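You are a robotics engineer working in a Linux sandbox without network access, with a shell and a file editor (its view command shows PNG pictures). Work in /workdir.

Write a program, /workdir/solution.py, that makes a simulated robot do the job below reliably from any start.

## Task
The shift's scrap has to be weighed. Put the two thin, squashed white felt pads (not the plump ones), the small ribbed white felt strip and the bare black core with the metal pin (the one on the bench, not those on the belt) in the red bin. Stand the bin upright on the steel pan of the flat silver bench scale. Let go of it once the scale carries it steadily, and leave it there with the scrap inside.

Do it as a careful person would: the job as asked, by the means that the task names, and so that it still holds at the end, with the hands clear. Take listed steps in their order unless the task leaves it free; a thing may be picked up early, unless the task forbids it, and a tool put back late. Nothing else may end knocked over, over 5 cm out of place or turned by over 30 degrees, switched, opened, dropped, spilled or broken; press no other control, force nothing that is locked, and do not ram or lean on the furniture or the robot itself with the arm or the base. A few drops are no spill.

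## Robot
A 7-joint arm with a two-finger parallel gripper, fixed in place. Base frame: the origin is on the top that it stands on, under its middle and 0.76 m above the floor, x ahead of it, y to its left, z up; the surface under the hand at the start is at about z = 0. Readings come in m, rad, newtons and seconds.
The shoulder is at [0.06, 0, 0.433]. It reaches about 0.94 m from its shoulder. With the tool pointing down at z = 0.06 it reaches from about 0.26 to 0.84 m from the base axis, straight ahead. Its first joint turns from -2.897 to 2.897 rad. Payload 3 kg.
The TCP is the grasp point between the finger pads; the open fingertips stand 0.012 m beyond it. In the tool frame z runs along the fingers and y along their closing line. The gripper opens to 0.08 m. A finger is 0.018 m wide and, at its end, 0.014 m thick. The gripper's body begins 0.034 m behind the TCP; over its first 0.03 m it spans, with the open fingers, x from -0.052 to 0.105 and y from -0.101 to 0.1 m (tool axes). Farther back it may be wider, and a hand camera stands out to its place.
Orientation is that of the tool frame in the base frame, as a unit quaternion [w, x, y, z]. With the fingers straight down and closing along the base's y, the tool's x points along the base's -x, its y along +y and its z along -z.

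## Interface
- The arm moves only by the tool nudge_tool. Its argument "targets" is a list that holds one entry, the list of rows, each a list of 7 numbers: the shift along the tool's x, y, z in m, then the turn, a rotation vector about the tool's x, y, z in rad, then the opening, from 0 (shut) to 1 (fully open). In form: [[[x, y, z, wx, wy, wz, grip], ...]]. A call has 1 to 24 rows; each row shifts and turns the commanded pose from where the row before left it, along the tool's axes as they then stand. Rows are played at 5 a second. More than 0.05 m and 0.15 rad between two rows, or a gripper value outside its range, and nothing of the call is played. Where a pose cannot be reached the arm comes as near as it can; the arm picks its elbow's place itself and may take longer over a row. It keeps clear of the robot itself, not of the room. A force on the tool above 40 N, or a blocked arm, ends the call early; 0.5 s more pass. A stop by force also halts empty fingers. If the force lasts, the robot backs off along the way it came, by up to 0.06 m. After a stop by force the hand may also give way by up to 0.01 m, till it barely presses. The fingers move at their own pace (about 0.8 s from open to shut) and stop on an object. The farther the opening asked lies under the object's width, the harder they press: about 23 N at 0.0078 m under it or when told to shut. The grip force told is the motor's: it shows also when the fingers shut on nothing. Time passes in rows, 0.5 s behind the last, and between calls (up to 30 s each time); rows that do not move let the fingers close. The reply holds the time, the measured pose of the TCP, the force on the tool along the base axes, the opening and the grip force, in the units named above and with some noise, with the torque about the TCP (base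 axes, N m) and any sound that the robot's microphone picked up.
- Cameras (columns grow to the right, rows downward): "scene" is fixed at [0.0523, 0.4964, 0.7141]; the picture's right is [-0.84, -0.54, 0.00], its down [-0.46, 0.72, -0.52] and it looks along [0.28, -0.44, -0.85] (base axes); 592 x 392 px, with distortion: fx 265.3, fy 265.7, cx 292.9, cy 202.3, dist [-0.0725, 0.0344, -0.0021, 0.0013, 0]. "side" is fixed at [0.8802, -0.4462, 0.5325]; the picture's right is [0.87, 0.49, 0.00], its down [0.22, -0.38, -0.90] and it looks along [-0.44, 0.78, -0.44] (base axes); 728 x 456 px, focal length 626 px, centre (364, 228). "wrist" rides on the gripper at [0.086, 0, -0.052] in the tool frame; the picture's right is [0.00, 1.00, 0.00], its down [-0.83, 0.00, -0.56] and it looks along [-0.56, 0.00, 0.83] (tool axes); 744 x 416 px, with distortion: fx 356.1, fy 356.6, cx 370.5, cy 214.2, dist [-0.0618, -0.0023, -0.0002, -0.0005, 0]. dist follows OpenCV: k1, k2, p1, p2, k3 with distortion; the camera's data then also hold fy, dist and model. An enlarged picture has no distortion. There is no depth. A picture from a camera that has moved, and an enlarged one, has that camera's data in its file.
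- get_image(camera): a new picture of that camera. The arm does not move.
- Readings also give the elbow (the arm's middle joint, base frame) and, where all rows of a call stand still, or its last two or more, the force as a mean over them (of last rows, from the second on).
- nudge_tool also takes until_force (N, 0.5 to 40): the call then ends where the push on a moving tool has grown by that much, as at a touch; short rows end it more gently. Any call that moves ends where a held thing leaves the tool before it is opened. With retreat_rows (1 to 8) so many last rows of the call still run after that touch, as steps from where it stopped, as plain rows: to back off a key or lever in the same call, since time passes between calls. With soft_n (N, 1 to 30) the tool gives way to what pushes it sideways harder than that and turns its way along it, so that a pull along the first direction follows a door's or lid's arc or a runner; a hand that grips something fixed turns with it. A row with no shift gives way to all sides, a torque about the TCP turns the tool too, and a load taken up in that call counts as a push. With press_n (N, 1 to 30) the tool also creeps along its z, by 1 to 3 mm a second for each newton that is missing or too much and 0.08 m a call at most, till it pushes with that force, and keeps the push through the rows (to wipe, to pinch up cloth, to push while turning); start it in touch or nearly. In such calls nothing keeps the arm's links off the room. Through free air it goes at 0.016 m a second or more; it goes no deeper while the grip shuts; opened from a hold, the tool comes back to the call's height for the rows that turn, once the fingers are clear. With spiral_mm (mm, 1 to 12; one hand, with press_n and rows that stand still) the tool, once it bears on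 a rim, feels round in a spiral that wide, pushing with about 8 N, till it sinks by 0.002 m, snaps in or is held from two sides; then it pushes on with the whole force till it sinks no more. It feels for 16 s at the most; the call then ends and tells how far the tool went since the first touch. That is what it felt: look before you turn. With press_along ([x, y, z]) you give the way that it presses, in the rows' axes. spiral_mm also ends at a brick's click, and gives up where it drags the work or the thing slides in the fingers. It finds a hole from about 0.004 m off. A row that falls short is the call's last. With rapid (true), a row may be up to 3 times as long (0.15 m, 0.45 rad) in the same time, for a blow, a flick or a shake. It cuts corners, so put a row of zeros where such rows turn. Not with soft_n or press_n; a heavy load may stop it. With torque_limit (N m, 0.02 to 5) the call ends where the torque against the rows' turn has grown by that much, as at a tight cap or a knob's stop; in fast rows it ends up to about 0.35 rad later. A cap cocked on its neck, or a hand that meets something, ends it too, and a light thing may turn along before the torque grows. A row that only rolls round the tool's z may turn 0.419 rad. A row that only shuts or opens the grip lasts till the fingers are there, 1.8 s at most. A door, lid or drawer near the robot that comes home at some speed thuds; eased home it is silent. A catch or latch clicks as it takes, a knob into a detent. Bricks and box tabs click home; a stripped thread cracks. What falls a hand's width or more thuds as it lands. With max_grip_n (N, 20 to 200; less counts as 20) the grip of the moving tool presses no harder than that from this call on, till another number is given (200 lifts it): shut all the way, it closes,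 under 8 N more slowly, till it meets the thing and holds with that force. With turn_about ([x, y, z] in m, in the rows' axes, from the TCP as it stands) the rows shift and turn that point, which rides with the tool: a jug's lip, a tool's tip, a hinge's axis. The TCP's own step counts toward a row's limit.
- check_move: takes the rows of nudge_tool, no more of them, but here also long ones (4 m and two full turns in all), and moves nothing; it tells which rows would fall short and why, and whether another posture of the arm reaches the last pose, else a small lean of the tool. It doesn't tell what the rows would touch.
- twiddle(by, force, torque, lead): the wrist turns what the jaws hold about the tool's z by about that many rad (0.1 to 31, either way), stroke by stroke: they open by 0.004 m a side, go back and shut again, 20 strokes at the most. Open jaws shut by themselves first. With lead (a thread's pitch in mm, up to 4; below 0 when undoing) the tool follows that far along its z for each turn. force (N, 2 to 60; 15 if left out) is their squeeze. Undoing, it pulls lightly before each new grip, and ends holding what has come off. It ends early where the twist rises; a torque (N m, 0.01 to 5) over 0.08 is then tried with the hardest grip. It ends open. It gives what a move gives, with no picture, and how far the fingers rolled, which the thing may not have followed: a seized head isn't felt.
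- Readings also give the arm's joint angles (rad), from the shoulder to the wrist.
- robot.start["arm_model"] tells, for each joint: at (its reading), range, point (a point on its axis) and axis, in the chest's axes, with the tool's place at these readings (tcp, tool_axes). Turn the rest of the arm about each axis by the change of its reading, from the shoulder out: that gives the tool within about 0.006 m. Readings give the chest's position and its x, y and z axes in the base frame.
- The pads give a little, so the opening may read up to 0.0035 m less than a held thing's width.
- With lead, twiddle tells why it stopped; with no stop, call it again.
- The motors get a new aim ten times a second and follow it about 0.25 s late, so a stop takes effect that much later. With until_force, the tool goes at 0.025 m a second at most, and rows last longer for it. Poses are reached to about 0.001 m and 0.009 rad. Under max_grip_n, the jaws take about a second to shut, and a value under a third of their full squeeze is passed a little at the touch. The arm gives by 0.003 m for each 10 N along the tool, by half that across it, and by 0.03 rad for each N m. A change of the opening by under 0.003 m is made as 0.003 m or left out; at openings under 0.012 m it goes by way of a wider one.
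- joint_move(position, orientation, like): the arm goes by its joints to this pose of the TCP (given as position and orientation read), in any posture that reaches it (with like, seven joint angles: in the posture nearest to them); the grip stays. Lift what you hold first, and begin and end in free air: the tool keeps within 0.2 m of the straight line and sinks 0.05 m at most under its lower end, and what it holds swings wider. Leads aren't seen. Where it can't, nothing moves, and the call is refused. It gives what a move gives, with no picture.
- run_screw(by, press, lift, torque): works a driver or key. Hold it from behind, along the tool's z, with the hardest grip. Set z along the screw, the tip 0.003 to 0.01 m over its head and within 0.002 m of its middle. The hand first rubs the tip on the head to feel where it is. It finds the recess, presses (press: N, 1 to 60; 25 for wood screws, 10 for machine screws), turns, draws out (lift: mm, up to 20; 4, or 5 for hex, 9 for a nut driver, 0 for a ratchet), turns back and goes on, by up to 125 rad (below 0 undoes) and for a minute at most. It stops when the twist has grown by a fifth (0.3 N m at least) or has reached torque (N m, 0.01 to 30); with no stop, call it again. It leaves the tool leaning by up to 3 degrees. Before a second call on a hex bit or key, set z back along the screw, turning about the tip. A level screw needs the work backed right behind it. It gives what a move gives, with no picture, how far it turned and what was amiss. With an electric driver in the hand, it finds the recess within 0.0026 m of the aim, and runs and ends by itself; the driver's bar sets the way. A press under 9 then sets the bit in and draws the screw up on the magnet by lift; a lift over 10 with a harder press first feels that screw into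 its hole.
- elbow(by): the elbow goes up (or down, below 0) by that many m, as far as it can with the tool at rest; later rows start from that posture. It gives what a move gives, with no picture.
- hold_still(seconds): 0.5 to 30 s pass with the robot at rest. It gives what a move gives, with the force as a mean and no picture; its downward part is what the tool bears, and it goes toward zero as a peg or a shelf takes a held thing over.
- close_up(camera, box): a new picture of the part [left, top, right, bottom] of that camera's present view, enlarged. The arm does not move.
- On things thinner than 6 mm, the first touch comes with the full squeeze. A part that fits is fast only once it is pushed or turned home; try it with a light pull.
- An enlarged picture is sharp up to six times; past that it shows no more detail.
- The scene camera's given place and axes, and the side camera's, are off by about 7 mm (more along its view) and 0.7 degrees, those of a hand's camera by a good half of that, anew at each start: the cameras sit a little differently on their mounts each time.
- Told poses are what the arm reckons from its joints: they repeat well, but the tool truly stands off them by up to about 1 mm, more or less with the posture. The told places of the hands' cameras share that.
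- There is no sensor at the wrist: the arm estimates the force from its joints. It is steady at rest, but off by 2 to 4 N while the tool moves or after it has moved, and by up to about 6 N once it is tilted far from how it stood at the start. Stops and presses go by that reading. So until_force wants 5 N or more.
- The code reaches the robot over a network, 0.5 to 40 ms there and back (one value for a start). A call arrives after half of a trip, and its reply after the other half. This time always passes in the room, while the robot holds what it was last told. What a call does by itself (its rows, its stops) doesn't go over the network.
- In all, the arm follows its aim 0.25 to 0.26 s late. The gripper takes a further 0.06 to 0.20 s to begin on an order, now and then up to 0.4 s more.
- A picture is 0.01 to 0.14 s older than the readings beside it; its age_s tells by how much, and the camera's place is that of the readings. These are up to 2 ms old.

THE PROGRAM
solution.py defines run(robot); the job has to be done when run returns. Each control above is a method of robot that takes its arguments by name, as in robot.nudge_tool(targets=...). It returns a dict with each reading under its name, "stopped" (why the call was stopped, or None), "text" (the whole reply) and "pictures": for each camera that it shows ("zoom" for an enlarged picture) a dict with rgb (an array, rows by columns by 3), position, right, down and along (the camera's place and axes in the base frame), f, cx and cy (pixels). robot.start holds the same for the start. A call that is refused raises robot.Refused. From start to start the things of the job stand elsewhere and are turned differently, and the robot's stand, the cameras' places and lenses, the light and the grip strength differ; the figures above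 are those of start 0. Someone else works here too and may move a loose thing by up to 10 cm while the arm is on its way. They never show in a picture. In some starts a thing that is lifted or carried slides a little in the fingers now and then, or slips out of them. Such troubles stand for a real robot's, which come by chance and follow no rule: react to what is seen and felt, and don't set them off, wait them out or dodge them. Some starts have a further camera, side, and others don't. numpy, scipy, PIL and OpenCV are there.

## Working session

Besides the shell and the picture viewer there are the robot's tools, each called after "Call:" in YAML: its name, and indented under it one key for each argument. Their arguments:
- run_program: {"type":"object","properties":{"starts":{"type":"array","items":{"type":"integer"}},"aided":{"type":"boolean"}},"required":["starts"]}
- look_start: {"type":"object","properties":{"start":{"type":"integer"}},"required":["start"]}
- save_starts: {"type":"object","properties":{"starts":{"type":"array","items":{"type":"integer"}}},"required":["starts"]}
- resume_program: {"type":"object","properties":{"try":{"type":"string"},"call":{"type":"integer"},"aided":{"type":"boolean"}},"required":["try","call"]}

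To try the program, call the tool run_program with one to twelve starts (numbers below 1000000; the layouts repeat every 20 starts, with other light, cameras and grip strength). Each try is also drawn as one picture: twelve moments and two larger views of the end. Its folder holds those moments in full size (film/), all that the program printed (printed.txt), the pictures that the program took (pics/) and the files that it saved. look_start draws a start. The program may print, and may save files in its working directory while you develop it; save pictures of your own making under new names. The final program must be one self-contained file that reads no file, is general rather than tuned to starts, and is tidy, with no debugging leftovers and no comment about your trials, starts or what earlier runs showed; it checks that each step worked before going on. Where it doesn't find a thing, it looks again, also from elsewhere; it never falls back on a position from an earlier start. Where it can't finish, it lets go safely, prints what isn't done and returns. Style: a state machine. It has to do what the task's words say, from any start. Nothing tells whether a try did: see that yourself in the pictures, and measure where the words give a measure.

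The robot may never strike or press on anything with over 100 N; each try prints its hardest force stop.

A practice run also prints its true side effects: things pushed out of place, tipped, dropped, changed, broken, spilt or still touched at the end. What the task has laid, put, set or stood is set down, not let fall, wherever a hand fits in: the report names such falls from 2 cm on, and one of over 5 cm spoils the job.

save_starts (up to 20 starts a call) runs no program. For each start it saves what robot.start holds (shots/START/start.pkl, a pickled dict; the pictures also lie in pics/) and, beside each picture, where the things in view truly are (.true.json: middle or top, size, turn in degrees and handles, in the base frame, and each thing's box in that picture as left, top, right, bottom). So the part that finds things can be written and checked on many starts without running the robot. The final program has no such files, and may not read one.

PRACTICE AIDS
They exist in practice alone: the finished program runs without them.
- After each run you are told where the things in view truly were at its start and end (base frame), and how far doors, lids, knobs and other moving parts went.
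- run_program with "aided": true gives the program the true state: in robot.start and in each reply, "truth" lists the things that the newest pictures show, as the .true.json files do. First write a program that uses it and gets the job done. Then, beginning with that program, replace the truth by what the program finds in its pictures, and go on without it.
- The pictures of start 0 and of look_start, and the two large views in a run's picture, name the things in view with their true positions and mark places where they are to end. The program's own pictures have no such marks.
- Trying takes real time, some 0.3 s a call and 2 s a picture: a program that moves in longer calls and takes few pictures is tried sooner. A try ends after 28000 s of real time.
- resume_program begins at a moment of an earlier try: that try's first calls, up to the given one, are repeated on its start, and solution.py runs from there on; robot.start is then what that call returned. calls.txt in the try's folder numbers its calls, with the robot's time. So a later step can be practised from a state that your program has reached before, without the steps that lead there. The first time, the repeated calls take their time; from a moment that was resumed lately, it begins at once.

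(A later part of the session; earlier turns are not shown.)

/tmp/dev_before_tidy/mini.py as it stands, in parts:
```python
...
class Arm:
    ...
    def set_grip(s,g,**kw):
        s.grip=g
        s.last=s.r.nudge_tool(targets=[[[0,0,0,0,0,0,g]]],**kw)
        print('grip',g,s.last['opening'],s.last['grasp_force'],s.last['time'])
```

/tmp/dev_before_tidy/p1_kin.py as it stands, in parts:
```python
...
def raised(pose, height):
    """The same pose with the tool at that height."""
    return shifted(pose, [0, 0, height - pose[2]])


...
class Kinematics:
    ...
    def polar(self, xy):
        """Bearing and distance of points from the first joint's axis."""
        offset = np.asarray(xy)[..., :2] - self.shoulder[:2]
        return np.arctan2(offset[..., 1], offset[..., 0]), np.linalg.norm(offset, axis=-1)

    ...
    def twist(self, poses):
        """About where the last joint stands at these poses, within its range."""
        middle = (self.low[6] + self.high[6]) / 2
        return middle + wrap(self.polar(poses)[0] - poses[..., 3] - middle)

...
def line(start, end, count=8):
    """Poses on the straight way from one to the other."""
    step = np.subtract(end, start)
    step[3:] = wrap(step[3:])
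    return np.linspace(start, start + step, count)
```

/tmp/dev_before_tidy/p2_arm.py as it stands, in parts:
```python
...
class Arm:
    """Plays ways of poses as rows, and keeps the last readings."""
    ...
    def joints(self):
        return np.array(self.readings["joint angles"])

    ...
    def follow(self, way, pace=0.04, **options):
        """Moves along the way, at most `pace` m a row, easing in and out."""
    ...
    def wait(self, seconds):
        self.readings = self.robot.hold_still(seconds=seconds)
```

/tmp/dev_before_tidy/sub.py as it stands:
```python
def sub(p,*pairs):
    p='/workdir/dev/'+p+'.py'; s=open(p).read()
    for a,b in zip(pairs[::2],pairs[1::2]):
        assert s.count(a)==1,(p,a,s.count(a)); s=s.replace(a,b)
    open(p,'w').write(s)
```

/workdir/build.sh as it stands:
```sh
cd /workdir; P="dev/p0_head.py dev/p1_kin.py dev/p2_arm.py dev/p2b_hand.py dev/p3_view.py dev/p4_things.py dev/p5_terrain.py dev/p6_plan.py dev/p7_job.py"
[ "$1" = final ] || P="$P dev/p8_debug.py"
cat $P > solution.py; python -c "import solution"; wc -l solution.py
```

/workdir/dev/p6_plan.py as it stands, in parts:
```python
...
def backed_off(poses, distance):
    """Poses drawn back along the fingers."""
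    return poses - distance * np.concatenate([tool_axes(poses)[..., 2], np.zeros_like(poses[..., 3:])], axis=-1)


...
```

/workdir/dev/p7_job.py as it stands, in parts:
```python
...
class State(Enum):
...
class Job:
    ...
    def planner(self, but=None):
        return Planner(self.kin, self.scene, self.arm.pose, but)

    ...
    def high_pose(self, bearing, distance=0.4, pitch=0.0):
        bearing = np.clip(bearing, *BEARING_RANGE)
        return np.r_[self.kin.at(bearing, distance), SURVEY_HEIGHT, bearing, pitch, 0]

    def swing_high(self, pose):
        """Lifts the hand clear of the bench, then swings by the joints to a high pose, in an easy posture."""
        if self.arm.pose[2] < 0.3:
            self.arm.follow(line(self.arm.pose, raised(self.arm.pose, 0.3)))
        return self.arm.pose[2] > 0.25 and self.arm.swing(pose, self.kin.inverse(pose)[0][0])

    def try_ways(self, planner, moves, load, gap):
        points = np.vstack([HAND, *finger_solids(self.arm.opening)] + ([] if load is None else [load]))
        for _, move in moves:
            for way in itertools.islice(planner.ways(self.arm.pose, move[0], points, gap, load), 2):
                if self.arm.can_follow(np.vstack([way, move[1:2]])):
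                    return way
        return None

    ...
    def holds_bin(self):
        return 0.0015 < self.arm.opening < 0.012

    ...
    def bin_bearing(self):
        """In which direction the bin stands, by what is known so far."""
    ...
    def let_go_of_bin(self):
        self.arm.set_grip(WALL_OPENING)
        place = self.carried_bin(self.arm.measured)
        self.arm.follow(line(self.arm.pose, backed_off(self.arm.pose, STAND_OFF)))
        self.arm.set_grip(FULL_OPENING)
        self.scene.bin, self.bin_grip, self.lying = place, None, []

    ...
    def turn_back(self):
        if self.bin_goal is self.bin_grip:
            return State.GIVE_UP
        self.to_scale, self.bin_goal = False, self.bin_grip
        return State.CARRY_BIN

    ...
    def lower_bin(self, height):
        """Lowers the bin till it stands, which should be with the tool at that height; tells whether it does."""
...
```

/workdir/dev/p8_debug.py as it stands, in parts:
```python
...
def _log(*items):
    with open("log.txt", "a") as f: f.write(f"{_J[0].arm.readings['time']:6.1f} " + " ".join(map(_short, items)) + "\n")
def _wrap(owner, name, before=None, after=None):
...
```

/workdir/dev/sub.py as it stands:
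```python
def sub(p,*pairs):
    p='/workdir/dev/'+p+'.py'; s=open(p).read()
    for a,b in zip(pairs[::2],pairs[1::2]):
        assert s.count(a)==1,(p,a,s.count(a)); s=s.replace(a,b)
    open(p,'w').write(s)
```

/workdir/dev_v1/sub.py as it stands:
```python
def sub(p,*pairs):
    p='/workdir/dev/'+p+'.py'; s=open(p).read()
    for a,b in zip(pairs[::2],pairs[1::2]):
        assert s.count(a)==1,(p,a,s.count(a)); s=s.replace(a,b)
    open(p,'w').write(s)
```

```bash
cd /workdir && python - <<'EOF'
import sys; sys.path.insert(0,'/workdir/dev')
from sub import sub
sub('p2_arm',
'''        """Closes to that opening; tells whether the fingers bear on something."""
        self.set_grip(max(opening, 0.0))
        self.wait(1.0)
        return''','''        """Closes to that opening and lets the jaws come to rest; tells whether they bear on something."""
        self.set_grip(max(opening, 0.0))
        openings = [np.inf]
        for _ in range(6):
            self.wait(0.5)
            openings.append(self.opening)
            if abs(openings[-1] - openings[-2]) < 0.00015:
                break
        return''',
'''    def rows(self, poses):
''','''    @property
    def contorted(self):
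        """Whether the upper arm has rolled so far that the arm may get in its own way."""
        return abs(self.joints[2]) > 1.3

    def rows(self, poses):
''',
'''        if abs(sideways @ self.readings["elbow"][:2]) > 0.17:
''','''        if abs(sideways @ self.readings["elbow"][:2]) > 0.17 and not self.contorted:
''')
sub('p7_job',
'''        way = self.try_ways(planner, moves, load, gap)
        if way is None and moves and self.bin_grip is None:
''','''        may_swing = moves and self.bin_grip is None
        way = None if may_swing and self.arm.contorted else self.try_ways(planner, moves, load, gap)
        if way is None and may_swing:
''',
'''    def turn_back(self):
        if self.bin_goal is self.bin_grip:
            return State.GIVE_UP
        self.to_scale, self.bin_goal = False, self.bin_grip
        return State.CARRY_BIN
''','''    def turn_back(self):
        """Takes the bin back to where it stood; or, with no way there either, stands it down and starts afresh."""
        if self.bin_goal is not self.bin_grip:
            self.to_scale, self.bin_goal = False, self.bin_grip
            return State.CARRY_BIN
        self.put_bin_down_here()
        self.swing_high(self.high_pose(self.bin_bearing()))
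        return State.FIND_BIN

    def put_bin_down_here(self):
        if self.holds_bin():
            self.lower_bin(self.bin_grip[2] - self.scene.bin[3])
        self.let_go_of_bin()
''',
'''            if self.holds_bin():
                self.lower_bin(self.bin_grip[2] - self.scene.bin[3])
            self.let_go_of_bin()
        elif''','''            self.put_bin_down_here()
        elif''',
'''        if not arrived:
            return self.turn_back()
        return State.CHECK_SCALE''','''        if not arrived:
            self.awkward_grips.append(self.bin_grip)
            return self.turn_back()
        return State.CHECK_SCALE''',
'''        self.refused, self.lying = [], []
''','''        self.refused, self.lying, self.awkward_grips = [], [], []
''',
"self.planner(but=self.scene.bin).bin_moves(goals)):","self.planner(but=self.scene.bin).bin_moves(goals, self.awkward_grips)):",
"self.planner(but=place).bin_moves(goals))","self.planner(but=place).bin_moves(goals, self.awkward_grips))")
sub('p6_plan',
"def bin_moves(self, goals):","def bin_moves(self, goals, avoided):",
'''        costs += 0.15 * np.abs(self.kin.twist(ends) - self.kin.twist(grips))
''','''        costs += 0.15 * np.abs(self.kin.twist(ends) - self.kin.twist(grips))
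        for pose in avoided:
            costs += 0.5 * (np.linalg.norm(grips[:, :2] - pose[:2], axis=1) < 0.04)
''')
sub('p8_debug', '''_wrap(Arm, "pinch", after=lambda r, arm, w: _log("  pinch", "ok" if r else "no", float(w), arm.opening, arm.squeeze))''',
'''_t0 = [0]
_wrap(Arm, "pinch", before=lambda arm, w: _t0.__setitem__(0, arm.readings["time"]), after=lambda r, arm, w: _log("  pinch", "ok" if r else "no", float(w), arm.opening, arm.squeeze, f'{arm.readings["time"] - _t0[0]:.1f}s'))''')
EOF
sh build.sh; awk 'length>120 && FNR<1800{print FILENAME": "FNR": "length}' solution.py | head -3; cat dev/p9_fault.py | head -60; cat dev/exp.sh
```

```text
1865 solution.py

# ---- fault injection, development only
def _drop_at(job, xy, z, yaw=None):
    arm = job.arm
    arm.follow(line(arm.pose, raised(arm.pose, 0.16)))
    goal = arm.pose.copy(); goal[:2] = xy; goal[4:] = 0
    goal[3] = job.kin.polar(goal)[0] - np.clip(job.kin.twist(arm.pose), -2, 2)
    arm.follow(job.kin.arc(arm.pose, goal)); arm.follow(line(arm.pose, raised(arm.pose, z)), until_force=8)
    g = arm.grip; arm.set_grip(0.05); arm.set_grip(g); _log("FAULT dropped at", arm.pose)
    return job.piece_slipped()
def _once(name, action, nth=1):
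    inner = getattr(Job, name); n = [0]
    def outer(job, *a, **k):
        n[0] += 1
        return action(job, lambda: inner(job, *a, **k)) if n[0] == nth else inner(job, *a, **k)
    setattr(Job, name, outer)
def _by_wall(job, inner):
    b = job.scene.bin; d = local(job.scene.scale + 0.5 * (job.piece.place - job.scene.scale), b)
    k = int(np.argmax(np.abs(d) / BIN_SIZE[:2])); p = np.zeros(3); p[k] = np.sign(d[k]) * (BIN_SIZE[k] / 2 + 0.022)
    return _drop_at(job, placed(p, b)[:2], 0.1)
def _on_scale(job, inner): return _drop_at(job, placed(PAN_MIDDLE + [0.03, 0.02, 0], job.scene.scale)[:2], 0.08)
def _bin_drop(share):
    def act(job, inner):
        arm = job.arm
        goal = shifted(arm.pose, np.r_[job.off_button() * share, 0])
        arm.follow(line(arm.pose, goal)); arm.set_grip(0.02); arm.set_grip(0.0); _log("FAULT bin dropped", arm.pose)
        return job.bin_slipped()
    return act
def _scale_off(job, inner):
    s = inner(); job.scene.scale = job.scene.scale + [0.05, -0.04, 0.15, 0]; _log("FAULT scale"); return s
def _quit(job, inner): _log("FAULT quit"); return State.GIVE_UP
def _goal_off(job, inner):
    job.arm.follow(line(job.arm.pose, shifted(job.arm.pose, np.r_[job.off_button() * 0.45, 0]))); _log("FAULT goal"); return inner()
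_BINS = np.array([[0.322, 0.265, -2.67], [0.368, 0.101, 2.635], [0.162, 0.418, 2.513], [0.314, 0.358, -1.588], [0.342, 0.296, 1.466], [0.25, 0.259, -2.618], [-0.01, -0.845, 2.583], [0.101, -0.754, -0.995], [0.342, 0.44, -2.723], [0.276, 0.395, 2.269], [0.252, 0.442, 0.855], [0.3, 0.405, 2.67], [0.512, -0.056, 3.124], [0.267, 0.322, -1.693], [0.263, 0.39, 2.426], [0.271, 0.291, -2.182], [0.324, 0.434, -1.065], [0.351, 0.301, -1.292], [0.202, -0.261, 2.339], [0.204, -0.233, -0.052]])
def _install(job, inner):
    off = _BINS - job.scene.bin[:3]; off[:, 2] = 0.1 * wrap(off[:, 2], np.pi)
    n = int(np.argmin(np.linalg.norm(off, axis=1))); _log("FAULT layout", n)
    for name, action, nth in FAULTS.get(n, ()): _once(name, action, nth)
    return inner()
_once("choose", _install)
# usage: exp.sh file : solution.py = library parts + experiment
cd /workdir; cat dev/p0_head.py dev/p1_kin.py dev/p2_arm.py dev/p2b_hand.py dev/p3_view.py dev/p4_things.py dev/p5_terrain.py dev/p6_plan.py dev/p7_job.py $1 > solution.py
```

Call:
run_program:
  starts: [139,159]

```text
start 139: the program ran to its end; ended at 289 s after 196 calls; force stops 0; side effects: none; picture: runs/034_start139/film.png
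truly, at the start (base frame, m): crushed pad middle [0.337, -0.816, 0.006], turned -100.0 degrees; reject bin middle [0.204, -0.233, 0.043], turned -3.0 degrees; crushed pad middle [0.359, -0.689, 0.006], turned -92.0 degrees; ribbed felt strip middle [0.601, -0.559, 0.005], turned 135.0 degrees; core with a torn wire middle [0.481, -0.552, 0.009], turned 135.0 degrees; bench scale pan top [0.164, -0.614, 0.018], turned 135.0 degrees
truly, at the end (base frame, m): crushed pad middle [0.1, -0.603, 0.027], turned -141.0 degrees; reject bin middle [0.158, -0.615, 0.061], turned 45.0 degrees; crushed pad middle [0.148, -0.671, 0.027], turned 16.0 degrees; ribbed felt strip middle [0.122, -0.579, 0.026], turned -153.0 degrees; core with a torn wire middle [0.174, -0.66, 0.031], turned -52.0 degrees; bench scale pan top [0.164, -0.614, 0.018], turned 135.0 degrees; bench scale middle [0.177, -0.601, 0.009], turned 135.0 degrees; bench scale tare button middle [0.199, -0.501, 0.019], slid to -0.0 (shut 0.0, open 0.002); wick sleeve middle [0.015, -0.472, 0.005], turned 137.0 degrees; wick sleeve middle [-0.02, -0.512, 0.005], turned 138.0 degrees; wick sleeve middle [0.012, -0.469, 0.005], turned 137.0 degrees; wick sleeve middle [-0.014, -0.487, 0.009], turned -147.0 degrees; wick sleeve middle [-0.024, -0.498, 0.009], turned -149.0 degrees; wick sleeve middle [-0.034, -0.529, 0.005], turned 139.0 degrees; wick sleeve middle [-0.018, -0.49, 0.009], turned -145.0 degrees; wick sleeve middle [0.006, -0.463, 0.009], turned 115.0 degrees
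truly, parts that move: bench scale tare button slides from 0 (shut) to 2 (open) mm: -0 at the start, -0 to -0 on the way, -0 at the end; test key slides from 0 (shut) to 5 (open) mm: -0 at the start, -0 to -0 on the way, -0 at the end; tester power switch turns from 0 (shut) to 90 (open) degrees: 90 at the start, 90 to 90 on the way, 90 at the end; emergency stop slides from 0 (shut) to 9 (open) mm: -0 at the start, -0 to -0 on the way, -0 at the end; call lamp switch turns from 0 (shut) to 90 (open) degrees: 0 at the start, 0 to 0 on the way, 0 at the end

start 159: the program ran to its end; ended at 288 s after 192 calls; force stops 1, the hardest at 40 N; side effects: none; picture: runs/034_start159/film.png
truly, at the start (base frame, m): crushed pad middle [0.337, -0.816, 0.006], turned -100.0 degrees; reject bin middle [0.204, -0.233, 0.043], turned -3.0 degrees; crushed pad middle [0.359, -0.689, 0.006], turned -92.0 degrees; ribbed felt strip middle [0.601, -0.559, 0.005], turned 135.0 degrees; core with a torn wire middle [0.481, -0.552, 0.009], turned 135.0 degrees; bench scale pan top [0.164, -0.614, 0.018], turned 135.0 degrees
truly, at the end (base frame, m): crushed pad middle [0.223, -0.629, 0.029], turned 28.0 degrees; reject bin middle [0.166, -0.614, 0.061], turned -135.0 degrees; crushed pad middle [0.203, -0.649, 0.027], turned -152.0 degrees; ribbed felt strip middle [0.18, -0.561, 0.025], turned 16.0 degrees; core with a torn wire middle [0.13, -0.575, 0.032], turned -57.0 degrees; bench scale pan top [0.164, -0.614, 0.018], turned 135.0 degrees; bench scale middle [0.177, -0.601, 0.009], turned 135.0 degrees; bench scale tare button middle [0.199, -0.501, 0.019], slid to -0.0 (shut 0.0, open 0.002); wick sleeve middle [0.006, -0.463,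 0.009], turned 115.0 degrees; wick sleeve middle [-0.014, -0.487, 0.009], turned -147.0 degrees; wick sleeve middle [-0.024, -0.498, 0.009], turned -149.0 degrees; wick sleeve middle [-0.018, -0.49, 0.009], turned -145.0 degrees; wick sleeve middle [0.002, -0.454, 0.014], turned 153.0 degrees; wick sleeve middle [0.023, -0.445, 0.008], turned -162.0 degrees; wick sleeve middle [0.027, -0.433, 0.013], turned -172.0 degrees; wick sleeve middle [0.007, -0.466, 0.005], turned 132.0 degrees
truly, parts that move: bench scale tare button slides from 0 (shut) to 2 (open) mm: -0 at the start, -0 to -0 on the way, -0 at the end; tester power switch turns from 0 (shut) to 90 (open) degrees: 90 at the start, 90 to 90 on the way, 90 at the end; test key slides from 0 (shut) to 5 (open) mm: -0 at the start, -0 to -0 on the way, -0 at the end; call lamp switch turns from 0 (shut) to 90 (open) degrees: 0 at the start, 0 to 0 on the way, 0 at the end; emergency stop slides from 0 (shut) to 9 (open) mm: -0 at the start, -0 to -0 on the way, -0 at the end
```

```bash
cd /workdir && for r in 034_start139 034_start159; do echo "== $r"; grep -E "pinch|stop|swing|elbow|cannot|failed|check_move|lowered|short|GRIP|CARRY" runs/$r/log.txt | sed -E 's/ +/ /g; s/([^0-9])0\.([0-9])/\1.\2/g' | cut -c1-170; done
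```

```text
== 034_start139
 3.8 swing True
 40.6 pinch ok .0242 .0248 2.3000 3.2s
 61.0 swing True
 79.4 pinch ok .0237 .0245 2.6000 5.1s
 162.3 stop stopped in row 1: the held thing left the tool; the commanded pose is [ .001 -.001 0. ]
 164.4 pinch ok .0256 .0256 3.0000 3.5s
 198.9 pinch no .0210 .0209 .0000 3.1s
 202.2 pinch no .0175 .0180 .0000 3.3s
 205.4 pinch no .0140 .0140 .1000 3.2s
 232.3 pinch ok .0210 .0252 16.8000 3.7s
 250.1 stop stopped in row 3: the arm was blocked (arm near the robot's body); the [-.022 -.034 -.193]
 250.1 travel failed 8 ((.0258 [[ .22 -.239 .361 5.934 .524 0. ]]))
 253.7 GRIP_BIN at [ .194 -.609 .329 -.349 .524 0. ] q [-.684 .635 -.689 1.592 -.044 1.344 -.967] open .0799
 264.8 CARRY_BIN at [ .275 -.238 .059 -1.632 0. 0. ] q [-1.127 .654 .489 2.642 1.258 -.307 -.347] open .0040
 275.9 stop stopped in row 14: the force on the tool changed by as much as was ask [-.001 -0. .011]
 278.1 lowered True -.0005 (-.6000 -.6000 3.1000)
== 034_start159
 3.8 swing True
 109.6 pinch ok .0237 .0244 2.3000 7.2s
 141.9 stop stopped in row 1: the force on the tool passed its limit at 40 N (the [ .001 0. -0. ]
 143.9 pinch ok .0245 .0251 2.0000 3.8s
 160.7 elbow .2343
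 162.7 elbow still .2271
 182.7 pinch ok .0252 .0257 2.3000 2.9s
 215.1 pinch ok .0210 .0253 19.0000 3.2s
 230.1 elbow .2009
 231.6 elbow still .1996
 234.2 elbow .3101
 234.2 elbow still .3101
 239.1 swing True
 249.4 GRIP_BIN at [ .175 -.582 .329 1.745 .524 0. ] q [-.712 .188 -.606 2.367 .457 .113 -3.463] open .0801
 260.2 CARRY_BIN at [ .276 -.237 .059 1.522 0. 0. ] q [-.97 .583 .286 2.751 .737 -.234 -2.971] open .0040
 272.7 stop stopped in row 14: the force on the tool changed by as much as was ask [-0. -.001 .012]
 274.9 lowered True -.0001 (-.6000 2.3000 4.7000)
```

```bash
cd /workdir && awk '$1>186 && $1<233' runs/034_start139/log.txt | sed -E 's/ q \[[^]]*\]//; s/ +/ /g; s/([^0-9])0\.([0-9])/\1.\2/g' | cut -c1-130; cat > solution.py <<'EOF'
def run(robot):
    def rows(*gs, **k): return robot.nudge_tool(targets=[[[0, 0, 0, 0, 0, 0, g / 0.08] for g in gs]], **k)
    plans = {"direct": [[0.0238]], "two": [[0.031], [0.0238]], "three": [[0.0305], [0.027], [0.0238]], "hard": [[0.0205]],
             "ramp": [[0.04, 0.036, 0.033, 0.03, 0.027, 0.0238]]}
    for name, plan in plans.items():
        out = []
        for k in range(7):
            rows(0.049); stops = ""
            for gs in plan:
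                r = rows(*gs)
                if r["stopped"]: stops += "F" if "force" in str(r["stopped"]) else "L"
            seq = [r["opening"]] + [robot.hold_still(seconds=0.5)["opening"] for _ in range(2)]
            out.append(stops + "/".join(f"{1000*o:.1f}" for o in seq))
        print(name, " ".join(out))
    rows(0.049)
EOF
```

```text
 188.6 sight core [ .468 -.56 5.464] size [26. 42. 19.] mis .38 n1
 190.9 line_up (.0115 [[ .468 -.56 .015 10.176 0. 0. ]]) 8
 190.9 PICK at [ .468 -.56 .095 -2.39 0. 0. ] open .0799
 198.9 pinch no .0210 .0209 .0000 3.1s
 202.2 pinch no .0175 .0180 .0000 3.3s
 205.4 pinch no .0140 .0140 .1000 3.2s
 209.2 SEARCH at [ .468 -.56 .095 -2.39 0. 0. ] open .0799
 211.8 cand (c[ .52 -.51]) {'felt': 0, 'core': 1}
 211.8 CHOOSE at [ .451 -.575 .277 -2.443 .524 0. ] open .0799
 211.8 cand (c[ .52 -.51]) {'felt': 0, 'core': 1}
 211.8 INSPECT at [ .451 -.575 .277 -2.443 .524 0. ] open .0799
 217.7 sight core [ .52 -.516 5.761] size [26. 42. 19.] mis .93 n1
 217.7 APPROACH at [ .48 -.449 .122 -1.047 -.262 0. ] open .0799
 221.5 sight core [ .517 -.507 5.563] size [26. 42. 19.] mis .39 n1
 223.8 line_up (.0102 [[ .517 -.507 .015 10.276 0. 0. ]]) 8
 223.8 PICK at [ .517 -.507 .095 -2.291 0. 0. ] open .0799
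 232.3 pinch ok .0210 .0252 16.8000 3.7s
 232.3 STOW at [ .517 -.507 .015 -2.291 0. 0. ] open .0252
```

Call:
resume_program:
  try: "026_start137"
  call: 70

```text
start 137: the program ran to its end; ended at 274 s after 162 calls; force stops 0; side effects: none; picture: runs/035_start137/film.png
truly, at the start (base frame, m): crushed pad middle [0.781, 0.302, 0.006], turned -10.0 degrees; reject bin middle [0.351, 0.301, 0.043], turned -74.0 degrees; crushed pad middle [0.654, 0.324, 0.006], turned -2.0 degrees; ribbed felt strip middle [0.523, 0.566, 0.005], turned -135.0 degrees; core with a torn wire middle [0.516, 0.445, 0.009], turned -135.0 degrees; bench scale pan top [0.578, 0.129, 0.018], turned -135.0 degrees; bench scale tare button middle [0.466, 0.163, 0.019], slid to -0.0 (shut 0.0, open 0.002); bench scale middle [0.566, 0.141, 0.009], turned -135.0 degrees
truly, at the end (base frame, m): crushed pad middle [0.304, 0.291, 0.009], turned -97.0 degrees; reject bin middle [0.351, 0.301, 0.043], turned -74.0 degrees; crushed pad middle [0.652, 0.324, 0.006], turned -2.0 degrees; ribbed felt strip middle [0.573, 0.584, 0.005], turned -95.0 degrees; core with a torn wire middle [0.516, 0.445, 0.009], turned -135.0 degrees; bench scale pan top [0.578, 0.129, 0.018], turned -135.0 degrees; bench scale middle [0.566, 0.141, 0.009], turned -135.0 degrees; bench scale tare button middle [0.466, 0.163, 0.019], slid to -0.0 (shut 0.0, open 0.002); tester power switch middle [0.796, 0.552, 0.05], turned to 90.0 degrees (shut 0.0, open 90.0); test key middle [0.758, 0.59, 0.05], slid to -0.0 (shut 0.0, open 0.005); finished core middle [0.908, 0.043, 0.006], turned 132.0 degrees; wick sleeve middle [0.436, -0.02, 0.005], turned -133.0 degrees; wick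 sleeve middle [0.396, 0.008, 0.009], turned -112.0 degrees; call lamp switch middle [0.953, 0.602, 0.065], turned to 0.0 degrees (shut 0.0, open 90.0); wick sleeve middle [0.433, -0.024, 0.005], turned -133.0 degrees; wick sleeve middle [0.462, -0.042, 0.005], turned -131.0 degrees
truly, parts that move: bench scale tare button slides from 0 (shut) to 2 (open) mm: -0 at the start, -0 to -0 on the way, -0 at the end; test key slides from 0 (shut) to 5 (open) mm: -0 at the start, -0 to -0 on the way, -0 at the end; tester power switch turns from 0 (shut) to 90 (open) degrees: 90 at the start, 90 to 90 on the way, 90 at the end; emergency stop slides from 0 (shut) to 9 (open) mm: -0 at the start, -0 to -0 on the way, -0 at the end; call lamp switch turns from 0 (shut) to 90 (open) degrees: 0 at the start, 0 to 0 on the way, 0 at the end; bench lamp switch turns from 0 (shut) to 90 (open) degrees: 90 at the start, 90 to 90 on the way, 90 at the end
direct 24.3/24.3/24.3 L23.0/23.0/23.0 L23.0/22.7/22.7 L22.7/22.7/22.7 L22.7/22.7/22.7 L23.0/23.0/23.0 L22.5/22.5/22.5
two 24.3/24.3/24.5 24.0/24.0/24.0 L23.2/23.0/23.0 L23.0/22.7/22.7 L21.7/18.0/24.5 24.5/24.3/24.0 L23.5/23.5/23.5
three LL24.0/23.5/24.0 L24.0/23.8/23.5 L17.7/19.5/23.5 L23.2/23.2/23.2 L23.5/23.5/23.5 L22.5/22.5/22.5 L24.8/23.5/23.5
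hard 20.5/20.5/20.5 L16.5/21.5/21.5 L21.0/20.3/20.3 21.5/21.5/21.5 L19.8/19.8/19.8 L21.7/20.8/21.5 L16.3/21.5/21.5
ramp 24.8/24.3/24.3 24.8/24.5/17.7 24.8/24.5/24.5 L23.2/23.2/23.2 L23.5/23.5/23.5 L23.2/23.2/23.2 22.2/22.2/22.2
```

```bash
cd /workdir && python - <<'EOF'
import sys; sys.path.insert(0,'/workdir/dev')
from sub import sub
sub('p6_plan',
'''        for position in seen_from:
            before''','''        wrist_distance = self.kin.polar(backed_off(poses, 0.3))[1]
        costs += 3 * (0.3 - wrist_distance).clip(0)
        for position in seen_from:
            before''')
EOF
sh build.sh && cat dev/p9_fault.py >> solution.py && cat >> solution.py <<'EOF'
def _no_way(job, inner): _log("FAULT no way"); return False
def _stuck_in_air(job, inner):
    job.arm.follow(line(job.arm.pose, raised(job.arm.pose, job.arm.pose[2] + 0.04))); _log("FAULT stuck in air"); return False
FAULTS = {19: [("carry_to", _no_way, 1)] * 4, 18: [("carry_to", _no_way, 1)] * 3 + [("carry_to", _stuck_in_air, 1)]}
EOF
```

```text
1867 solution.py
```

Call:
run_program:
  starts: [139,118]
  aided: true

```text
start 139: the program ran to its end; ended at 340 s after 233 calls; force stops 0; side effects: none; picture: runs/036_start139/film.png
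truly, at the start (base frame, m): crushed pad middle [0.337, -0.816, 0.006], turned -100.0 degrees; reject bin middle [0.204, -0.233, 0.043], turned -3.0 degrees; crushed pad middle [0.359, -0.689, 0.006], turned -92.0 degrees; ribbed felt strip middle [0.601, -0.559, 0.005], turned 135.0 degrees; core with a torn wire middle [0.481, -0.552, 0.009], turned 135.0 degrees; bench scale pan top [0.164, -0.614, 0.018], turned 135.0 degrees
truly, at the end (base frame, m): crushed pad middle [0.166, -0.67, 0.027], turned -142.0 degrees; reject bin middle [0.167, -0.611, 0.061], turned 45.0 degrees; crushed pad middle [0.132, -0.574, 0.027], turned 26.0 degrees; ribbed felt strip middle [0.114, -0.601, 0.026], turned -136.0 degrees; core with a torn wire middle [0.184, -0.658, 0.032], turned -47.0 degrees; bench scale pan top [0.164, -0.614, 0.018], turned 135.0 degrees; bench scale middle [0.177, -0.601, 0.009], turned 135.0 degrees; bench scale tare button middle [0.199, -0.501, 0.019], slid to -0.0 (shut 0.0, open 0.002); wick sleeve middle [0.015, -0.472, 0.005], turned 137.0 degrees; wick sleeve middle [0.012, -0.469, 0.005], turned 137.0 degrees; wick sleeve middle [-0.02, -0.512, 0.005], turned 138.0 degrees; wick sleeve middle [0.006, -0.463, 0.009], turned 115.0 degrees; wick sleeve middle [0.027, -0.441, 0.009], turned -164.0 degrees; wick sleeve middle [-0.014, -0.487, 0.009], turned -147.0 degrees; wick sleeve middle [0.023, -0.445, 0.008], turned -162.0 degrees; wick sleeve middle [0.002, -0.454, 0.014], turned 153.0 degrees
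truly, parts that move: bench scale tare button slides from 0 (shut) to 2 (open) mm: -0 at the start, -0 to -0 on the way, -0 at the end; test key slides from 0 (shut) to 5 (open) mm: -0 at the start, -0 to -0 on the way, -0 at the end; tester power switch turns from 0 (shut) to 90 (open) degrees: 90 at the start, 90 to 90 on the way, 90 at the end; emergency stop slides from 0 (shut) to 9 (open) mm: -0 at the start, -0 to -0 on the way, -0 at the end; call lamp switch turns from 0 (shut) to 90 (open) degrees: 0 at the start, 0 to 0 on the way, 0 at the end

start 118: the program ran to its end; ended at 312 s after 207 calls; force stops 0; side effects: none; picture: runs/036_start118/film.png
truly, at the start (base frame, m): crushed pad middle [0.337, -0.816, 0.006], turned -100.0 degrees; reject bin middle [0.202, -0.261, 0.043], turned 134.0 degrees; crushed pad middle [0.359, -0.689, 0.006], turned -92.0 degrees; ribbed felt strip middle [0.601, -0.559, 0.005], turned 135.0 degrees; core with a torn wire middle [0.481, -0.552, 0.009], turned 135.0 degrees; bench scale pan top [0.164, -0.614, 0.018], turned 135.0 degrees; wick sleeve middle [-0.052, -0.497, 0.014], turned -155.0 degrees; wick sleeve middle [-0.038, -0.462, 0.013], turned 165.0 degrees; wick sleeve middle [-0.021, -0.461, 0.014], turned -164.0 degrees; wick sleeve middle [-0.016, -0.458, 0.014], turned -164.0 degrees; wick sleeve middle [-0.045, -0.495, 0.013], turned -160.0 degrees; wick sleeve middle [-0.031, -0.456, 0.013], turned -165.0 degrees; wick sleeve middle [-0.032, -0.442, 0.014], turned -67.0 degrees; wick sleeve middle [-0.041, -0.487, 0.012], turned 162.0 degrees; wick sleeve middle [-0.056, -0.501, 0.013], turned -149.0 degrees; wick sleeve middle [-0.031, -0.436, 0.014], turned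 -61.0 degrees
truly, at the end (base frame, m): crushed pad middle [0.144, -0.578, 0.027], turned -160.0 degrees; reject bin middle [0.168, -0.616, 0.061], turned 45.0 degrees; crushed pad middle [0.204, -0.652, 0.027], turned -154.0 degrees; ribbed felt strip middle [0.232, -0.616, 0.026], turned -133.0 degrees; core with a torn wire middle [0.131, -0.573, 0.041], turned 151.0 degrees; bench scale pan top [0.164, -0.614, 0.018], turned 135.0 degrees; bench scale middle [0.177, -0.601, 0.009], turned 135.0 degrees; bench scale tare button middle [0.199, -0.501, 0.019], slid to -0.0 (shut 0.0, open 0.002); wick sleeve middle [-0.014, -0.487, 0.009], turned -147.0 degrees; wick sleeve middle [-0.024, -0.498, 0.009], turned -149.0 degrees; wick sleeve middle [-0.018, -0.49, 0.009], turned -145.0 degrees; wick sleeve middle [0.006, -0.463, 0.009], turned 115.0 degrees; wick sleeve middle [-0.022, -0.492, 0.009], turned -149.0 degrees; wick sleeve middle [0.002, -0.454, 0.014], turned 153.0 degrees; wick sleeve middle [-0.01, -0.473, 0.009], turned 163.0 degrees; wick sleeve middle [0.023, -0.445, 0.008], turned -162.0 degrees
truly, parts that move: bench scale tare button slides from 0 (shut) to 2 (open) mm: -0 at the start, -0 to -0 on the way, -0 at the end; tester power switch turns from 0 (shut) to 90 (open) degrees: 90 at the start, 90 to 90 on the way, 90 at the end; test key slides from 0 (shut) to 5 (open) mm: -0 at the start, -0 to -0 on the way, -0 at the end; call lamp switch turns from 0 (shut) to 90 (open) degrees: 0 at the start, 0 to 0 on the way, 0 at the end; emergency stop slides from 0 (shut) to 9 (open) mm: -0 at the start, -0 to -0 on the way, -0 at the end; bench lamp switch turns from 0 (shut) to 90 (open) degrees: 90 at the start, 90 to 90 on the way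, 90 at the end
```

```bash
cd /workdir && for r in 036_start139 036_start118; do echo "== $r"; grep -E "FAULT|stop|swing|elbow|cannot|failed|check_move|lowered|short|GRIP|CARRY|FIND_|COUNT|VERIFY" runs/$r/log.txt | sed -E 's/ +/ /g; s/([^0-9])0\.([0-9])/\1.\2/g; s/ open.*//' | cut -c1-140; done; sh build.sh
```

```text
== 036_start139
 3.8 swing True
 18.1 FAULT layout 19
 96.8 swing True
 205.0 stop stopped in row 1: the held thing left the tool; the commanded pose is [-0. 0. .001]
 208.5 stop stopped in row 1: the held thing left the tool; the commanded pose is [-0. -0. 0.]
 261.0 COUNT at [ .199 -.273 .155 -.139 .175 .384] q [-.426 .143 -.696 2.845 -1.735 .264 .712]
 263.7 FIND_SCALE at [ .22 -.239 .361 -.349 .524 0. ] q [-.218 -.506 -.588 2.648 -.431 1.466 -.164]
 267.4 GRIP_BIN at [ .19 -.615 .329 -.698 .524 0. ] q [-.747 .759 -.735 1.401 .14 1.552 -.761]
 278.7 CARRY_BIN at [ .275 -.239 .059 -1.633 0. 0. ] q [-.504 .59 -.052 2.555 1.784 .028 -.702]
 278.7 FAULT no way
 278.7 FAULT no way
 278.7 CARRY_BIN at [ .275 -.239 .059 -1.633 0. 0. ] q [-.504 .59 -.052 2.555 1.784 .028 -.702]
 278.7 FAULT no way
 278.7 FAULT no way
 279.6 stop stopped in row 2: the force on the tool changed by as much as was aske [-0. .001 .012]
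 281.8 lowered True -.0004 (-1.7000 .4000 2.8000)
 290.8 swing True
 290.8 FIND_BIN at [ .268 -.342 .44 -1.023 0. 0. ] q [-1.023 -.459 0. 2.513 -.002 1.087 .002]
 292.9 COUNT at [ .212 -.25 .361 -1.047 .524 0. ] q [-1.011 -.354 -.017 2.594 .003 1.428 .021]
 294.0 FIND_SCALE at [ .209 -.248 .361 -1.047 .524 0. ] q [-1.012 -.363 -.019 2.604 .002 1.426 .019]
 298.0 GRIP_BIN at [ .179 -.62 .329 -1.396 .524 0. ] q [-1.265 .733 -.175 1.218 .103 1.728 -.045]
 310.4 CARRY_BIN at [ .128 -.228 .062 -1.623 .175 0. ] q [-.005 .789 -.792 2.78 1.735 .688 -.85 ]
 321.2 stop stopped in row 14: the force on the tool changed by as much as was ask [.001 0. .011]
 323.4 lowered True -.0008 (-1.5000 -.3000 4.3000)
 333.6 VERIFY at [ .123 -.673 .157 -.787 .174 -.001] q [-.784 1.101 -.89 1.494 .777 1.1 -1.054]
 333.6 elbow .1804
 337.8 final COUNT [-.001 -.006] -1.5598
 337.8 COUNT at [ .179 -.624 .361 -.698 .524 0. ] q [-1.002 .649 -.398 1.34 -.086 1.604 -.663]
== 036_start118
 3.3 swing True
 17.9 FAULT layout 18
 38.5 stop stopped in row 1: the held thing left the tool; the commanded pose is [ 0. 0. -0.]
 165.1 stop stopped in row 10: the held thing left the tool; the commanded pose is [ .087 -.077 -.042]
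 165.1 travel failed 8 ((1.0191 [[ .2 -.2 .155 5.563 .175 -.384] [ .2 -.2 .036 5.563 .175 -.384]]))
 165.1 FIND_BIN at [ .488 -.457 .064 1.509 .175 -.101] q [-.593 .869 -.202 1.847 -.112 .41 -2.122]
 188.5 swing True
 223.1 COUNT at [ .171 -.293 .155 -.455 .175 .349] q [ .176 .386 -1.26 2.939 -.749 .026 .124]
 227.6 FIND_SCALE at [ .22 -.267 .361 -.349 .524 0. ] q [ 1.051 .887 -1.983 2.594 .384 1.408 -1.068]
 227.6 elbow .2827
 227.6 elbow still .2827
 233.7 swing True
 236.3 GRIP_BIN at [ .192 -.614 .329 -.698 .524 0. ] q [-1.246 .621 -.031 1.407 -.26 1.562 -.515]
 247.8 CARRY_BIN at [ .252 -.312 .059 .768 0. 0. ] q [-1.025 .567 -.091 2.669 -.457 -.105 -1.414]
 248.8 FAULT stuck in air
 248.8 FAULT no way
 248.8 CARRY_BIN at [ .252 -.312 .099 .768 0. 0. ] q [-1.122 .412 -.003 2.73 -.469 -.005 -1.428]
 248.8 FAULT no way
 248.8 FAULT no way
 252.1 stop stopped in row 14: the force on the tool changed by as much as was ask [.001 0. .012]
 254.3 lowered True -.0001 (1.9000 -.6000 -.2000)
 263.9 swing True
 263.9 FIND_BIN at [ .252 -.351 .44 -1.071 0. 0. ] q [-1.049 -.464 -.021 2.52 -.007 1.082 .007]
 266.0 COUNT at [ .212 -.277 .361 -1.047 .524 0. ] q [-1.031 -.284 -.031 2.529 -.016 1.417 -.003]
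 267.1 FIND_SCALE at [ .21 -.275 .361 -1.047 .524 0. ] q [-1.031 -.291 -.033 2.536 -.017 1.415 -.005]
 270.3 GRIP_BIN at [ .181 -.62 .329 -1.396 .524 0. ] q [-1.269 .735 -.169 1.211 .103 1.733 -.04 ]
 281.8 CARRY_BIN at [ .13 -.327 .059 -.802 0. 0. ] q [-1.372 .553 .038 2.772 .117 -.185 -.653]
 292.2 stop stopped in row 14: the force on the tool changed by as much as was ask [-0. -0. .012]
 294.4 lowered True .0002 (-.3000 .4000 1.7000)
 307.9 VERIFY at [ .098 -.545 .156 -2.358 .002 -.001] q [-.958 .557 -.499 2.19 .548 .513 .478]
 310.6 final COUNT [-.005 -.002] -1.5676
 310.6 COUNT at [ .157 -.631 .361 -2.094 .524 0. ] q [-1.194 .684 -.463 1.285 .515 1.719 .412]
1867 solution.py
```

```bash
cd /workdir && python - <<'EOF'
import sys; sys.path.insert(0,'/workdir/dev')
from sub import sub
sub('p6_plan',
'''        wrist_distance = self.kin.polar(backed_off(poses, 0.3))[1]
        costs += 3 * (0.3 - wrist_distance).clip(0)
''','')
EOF
sh build.sh
```

```text
1865 solution.py
```

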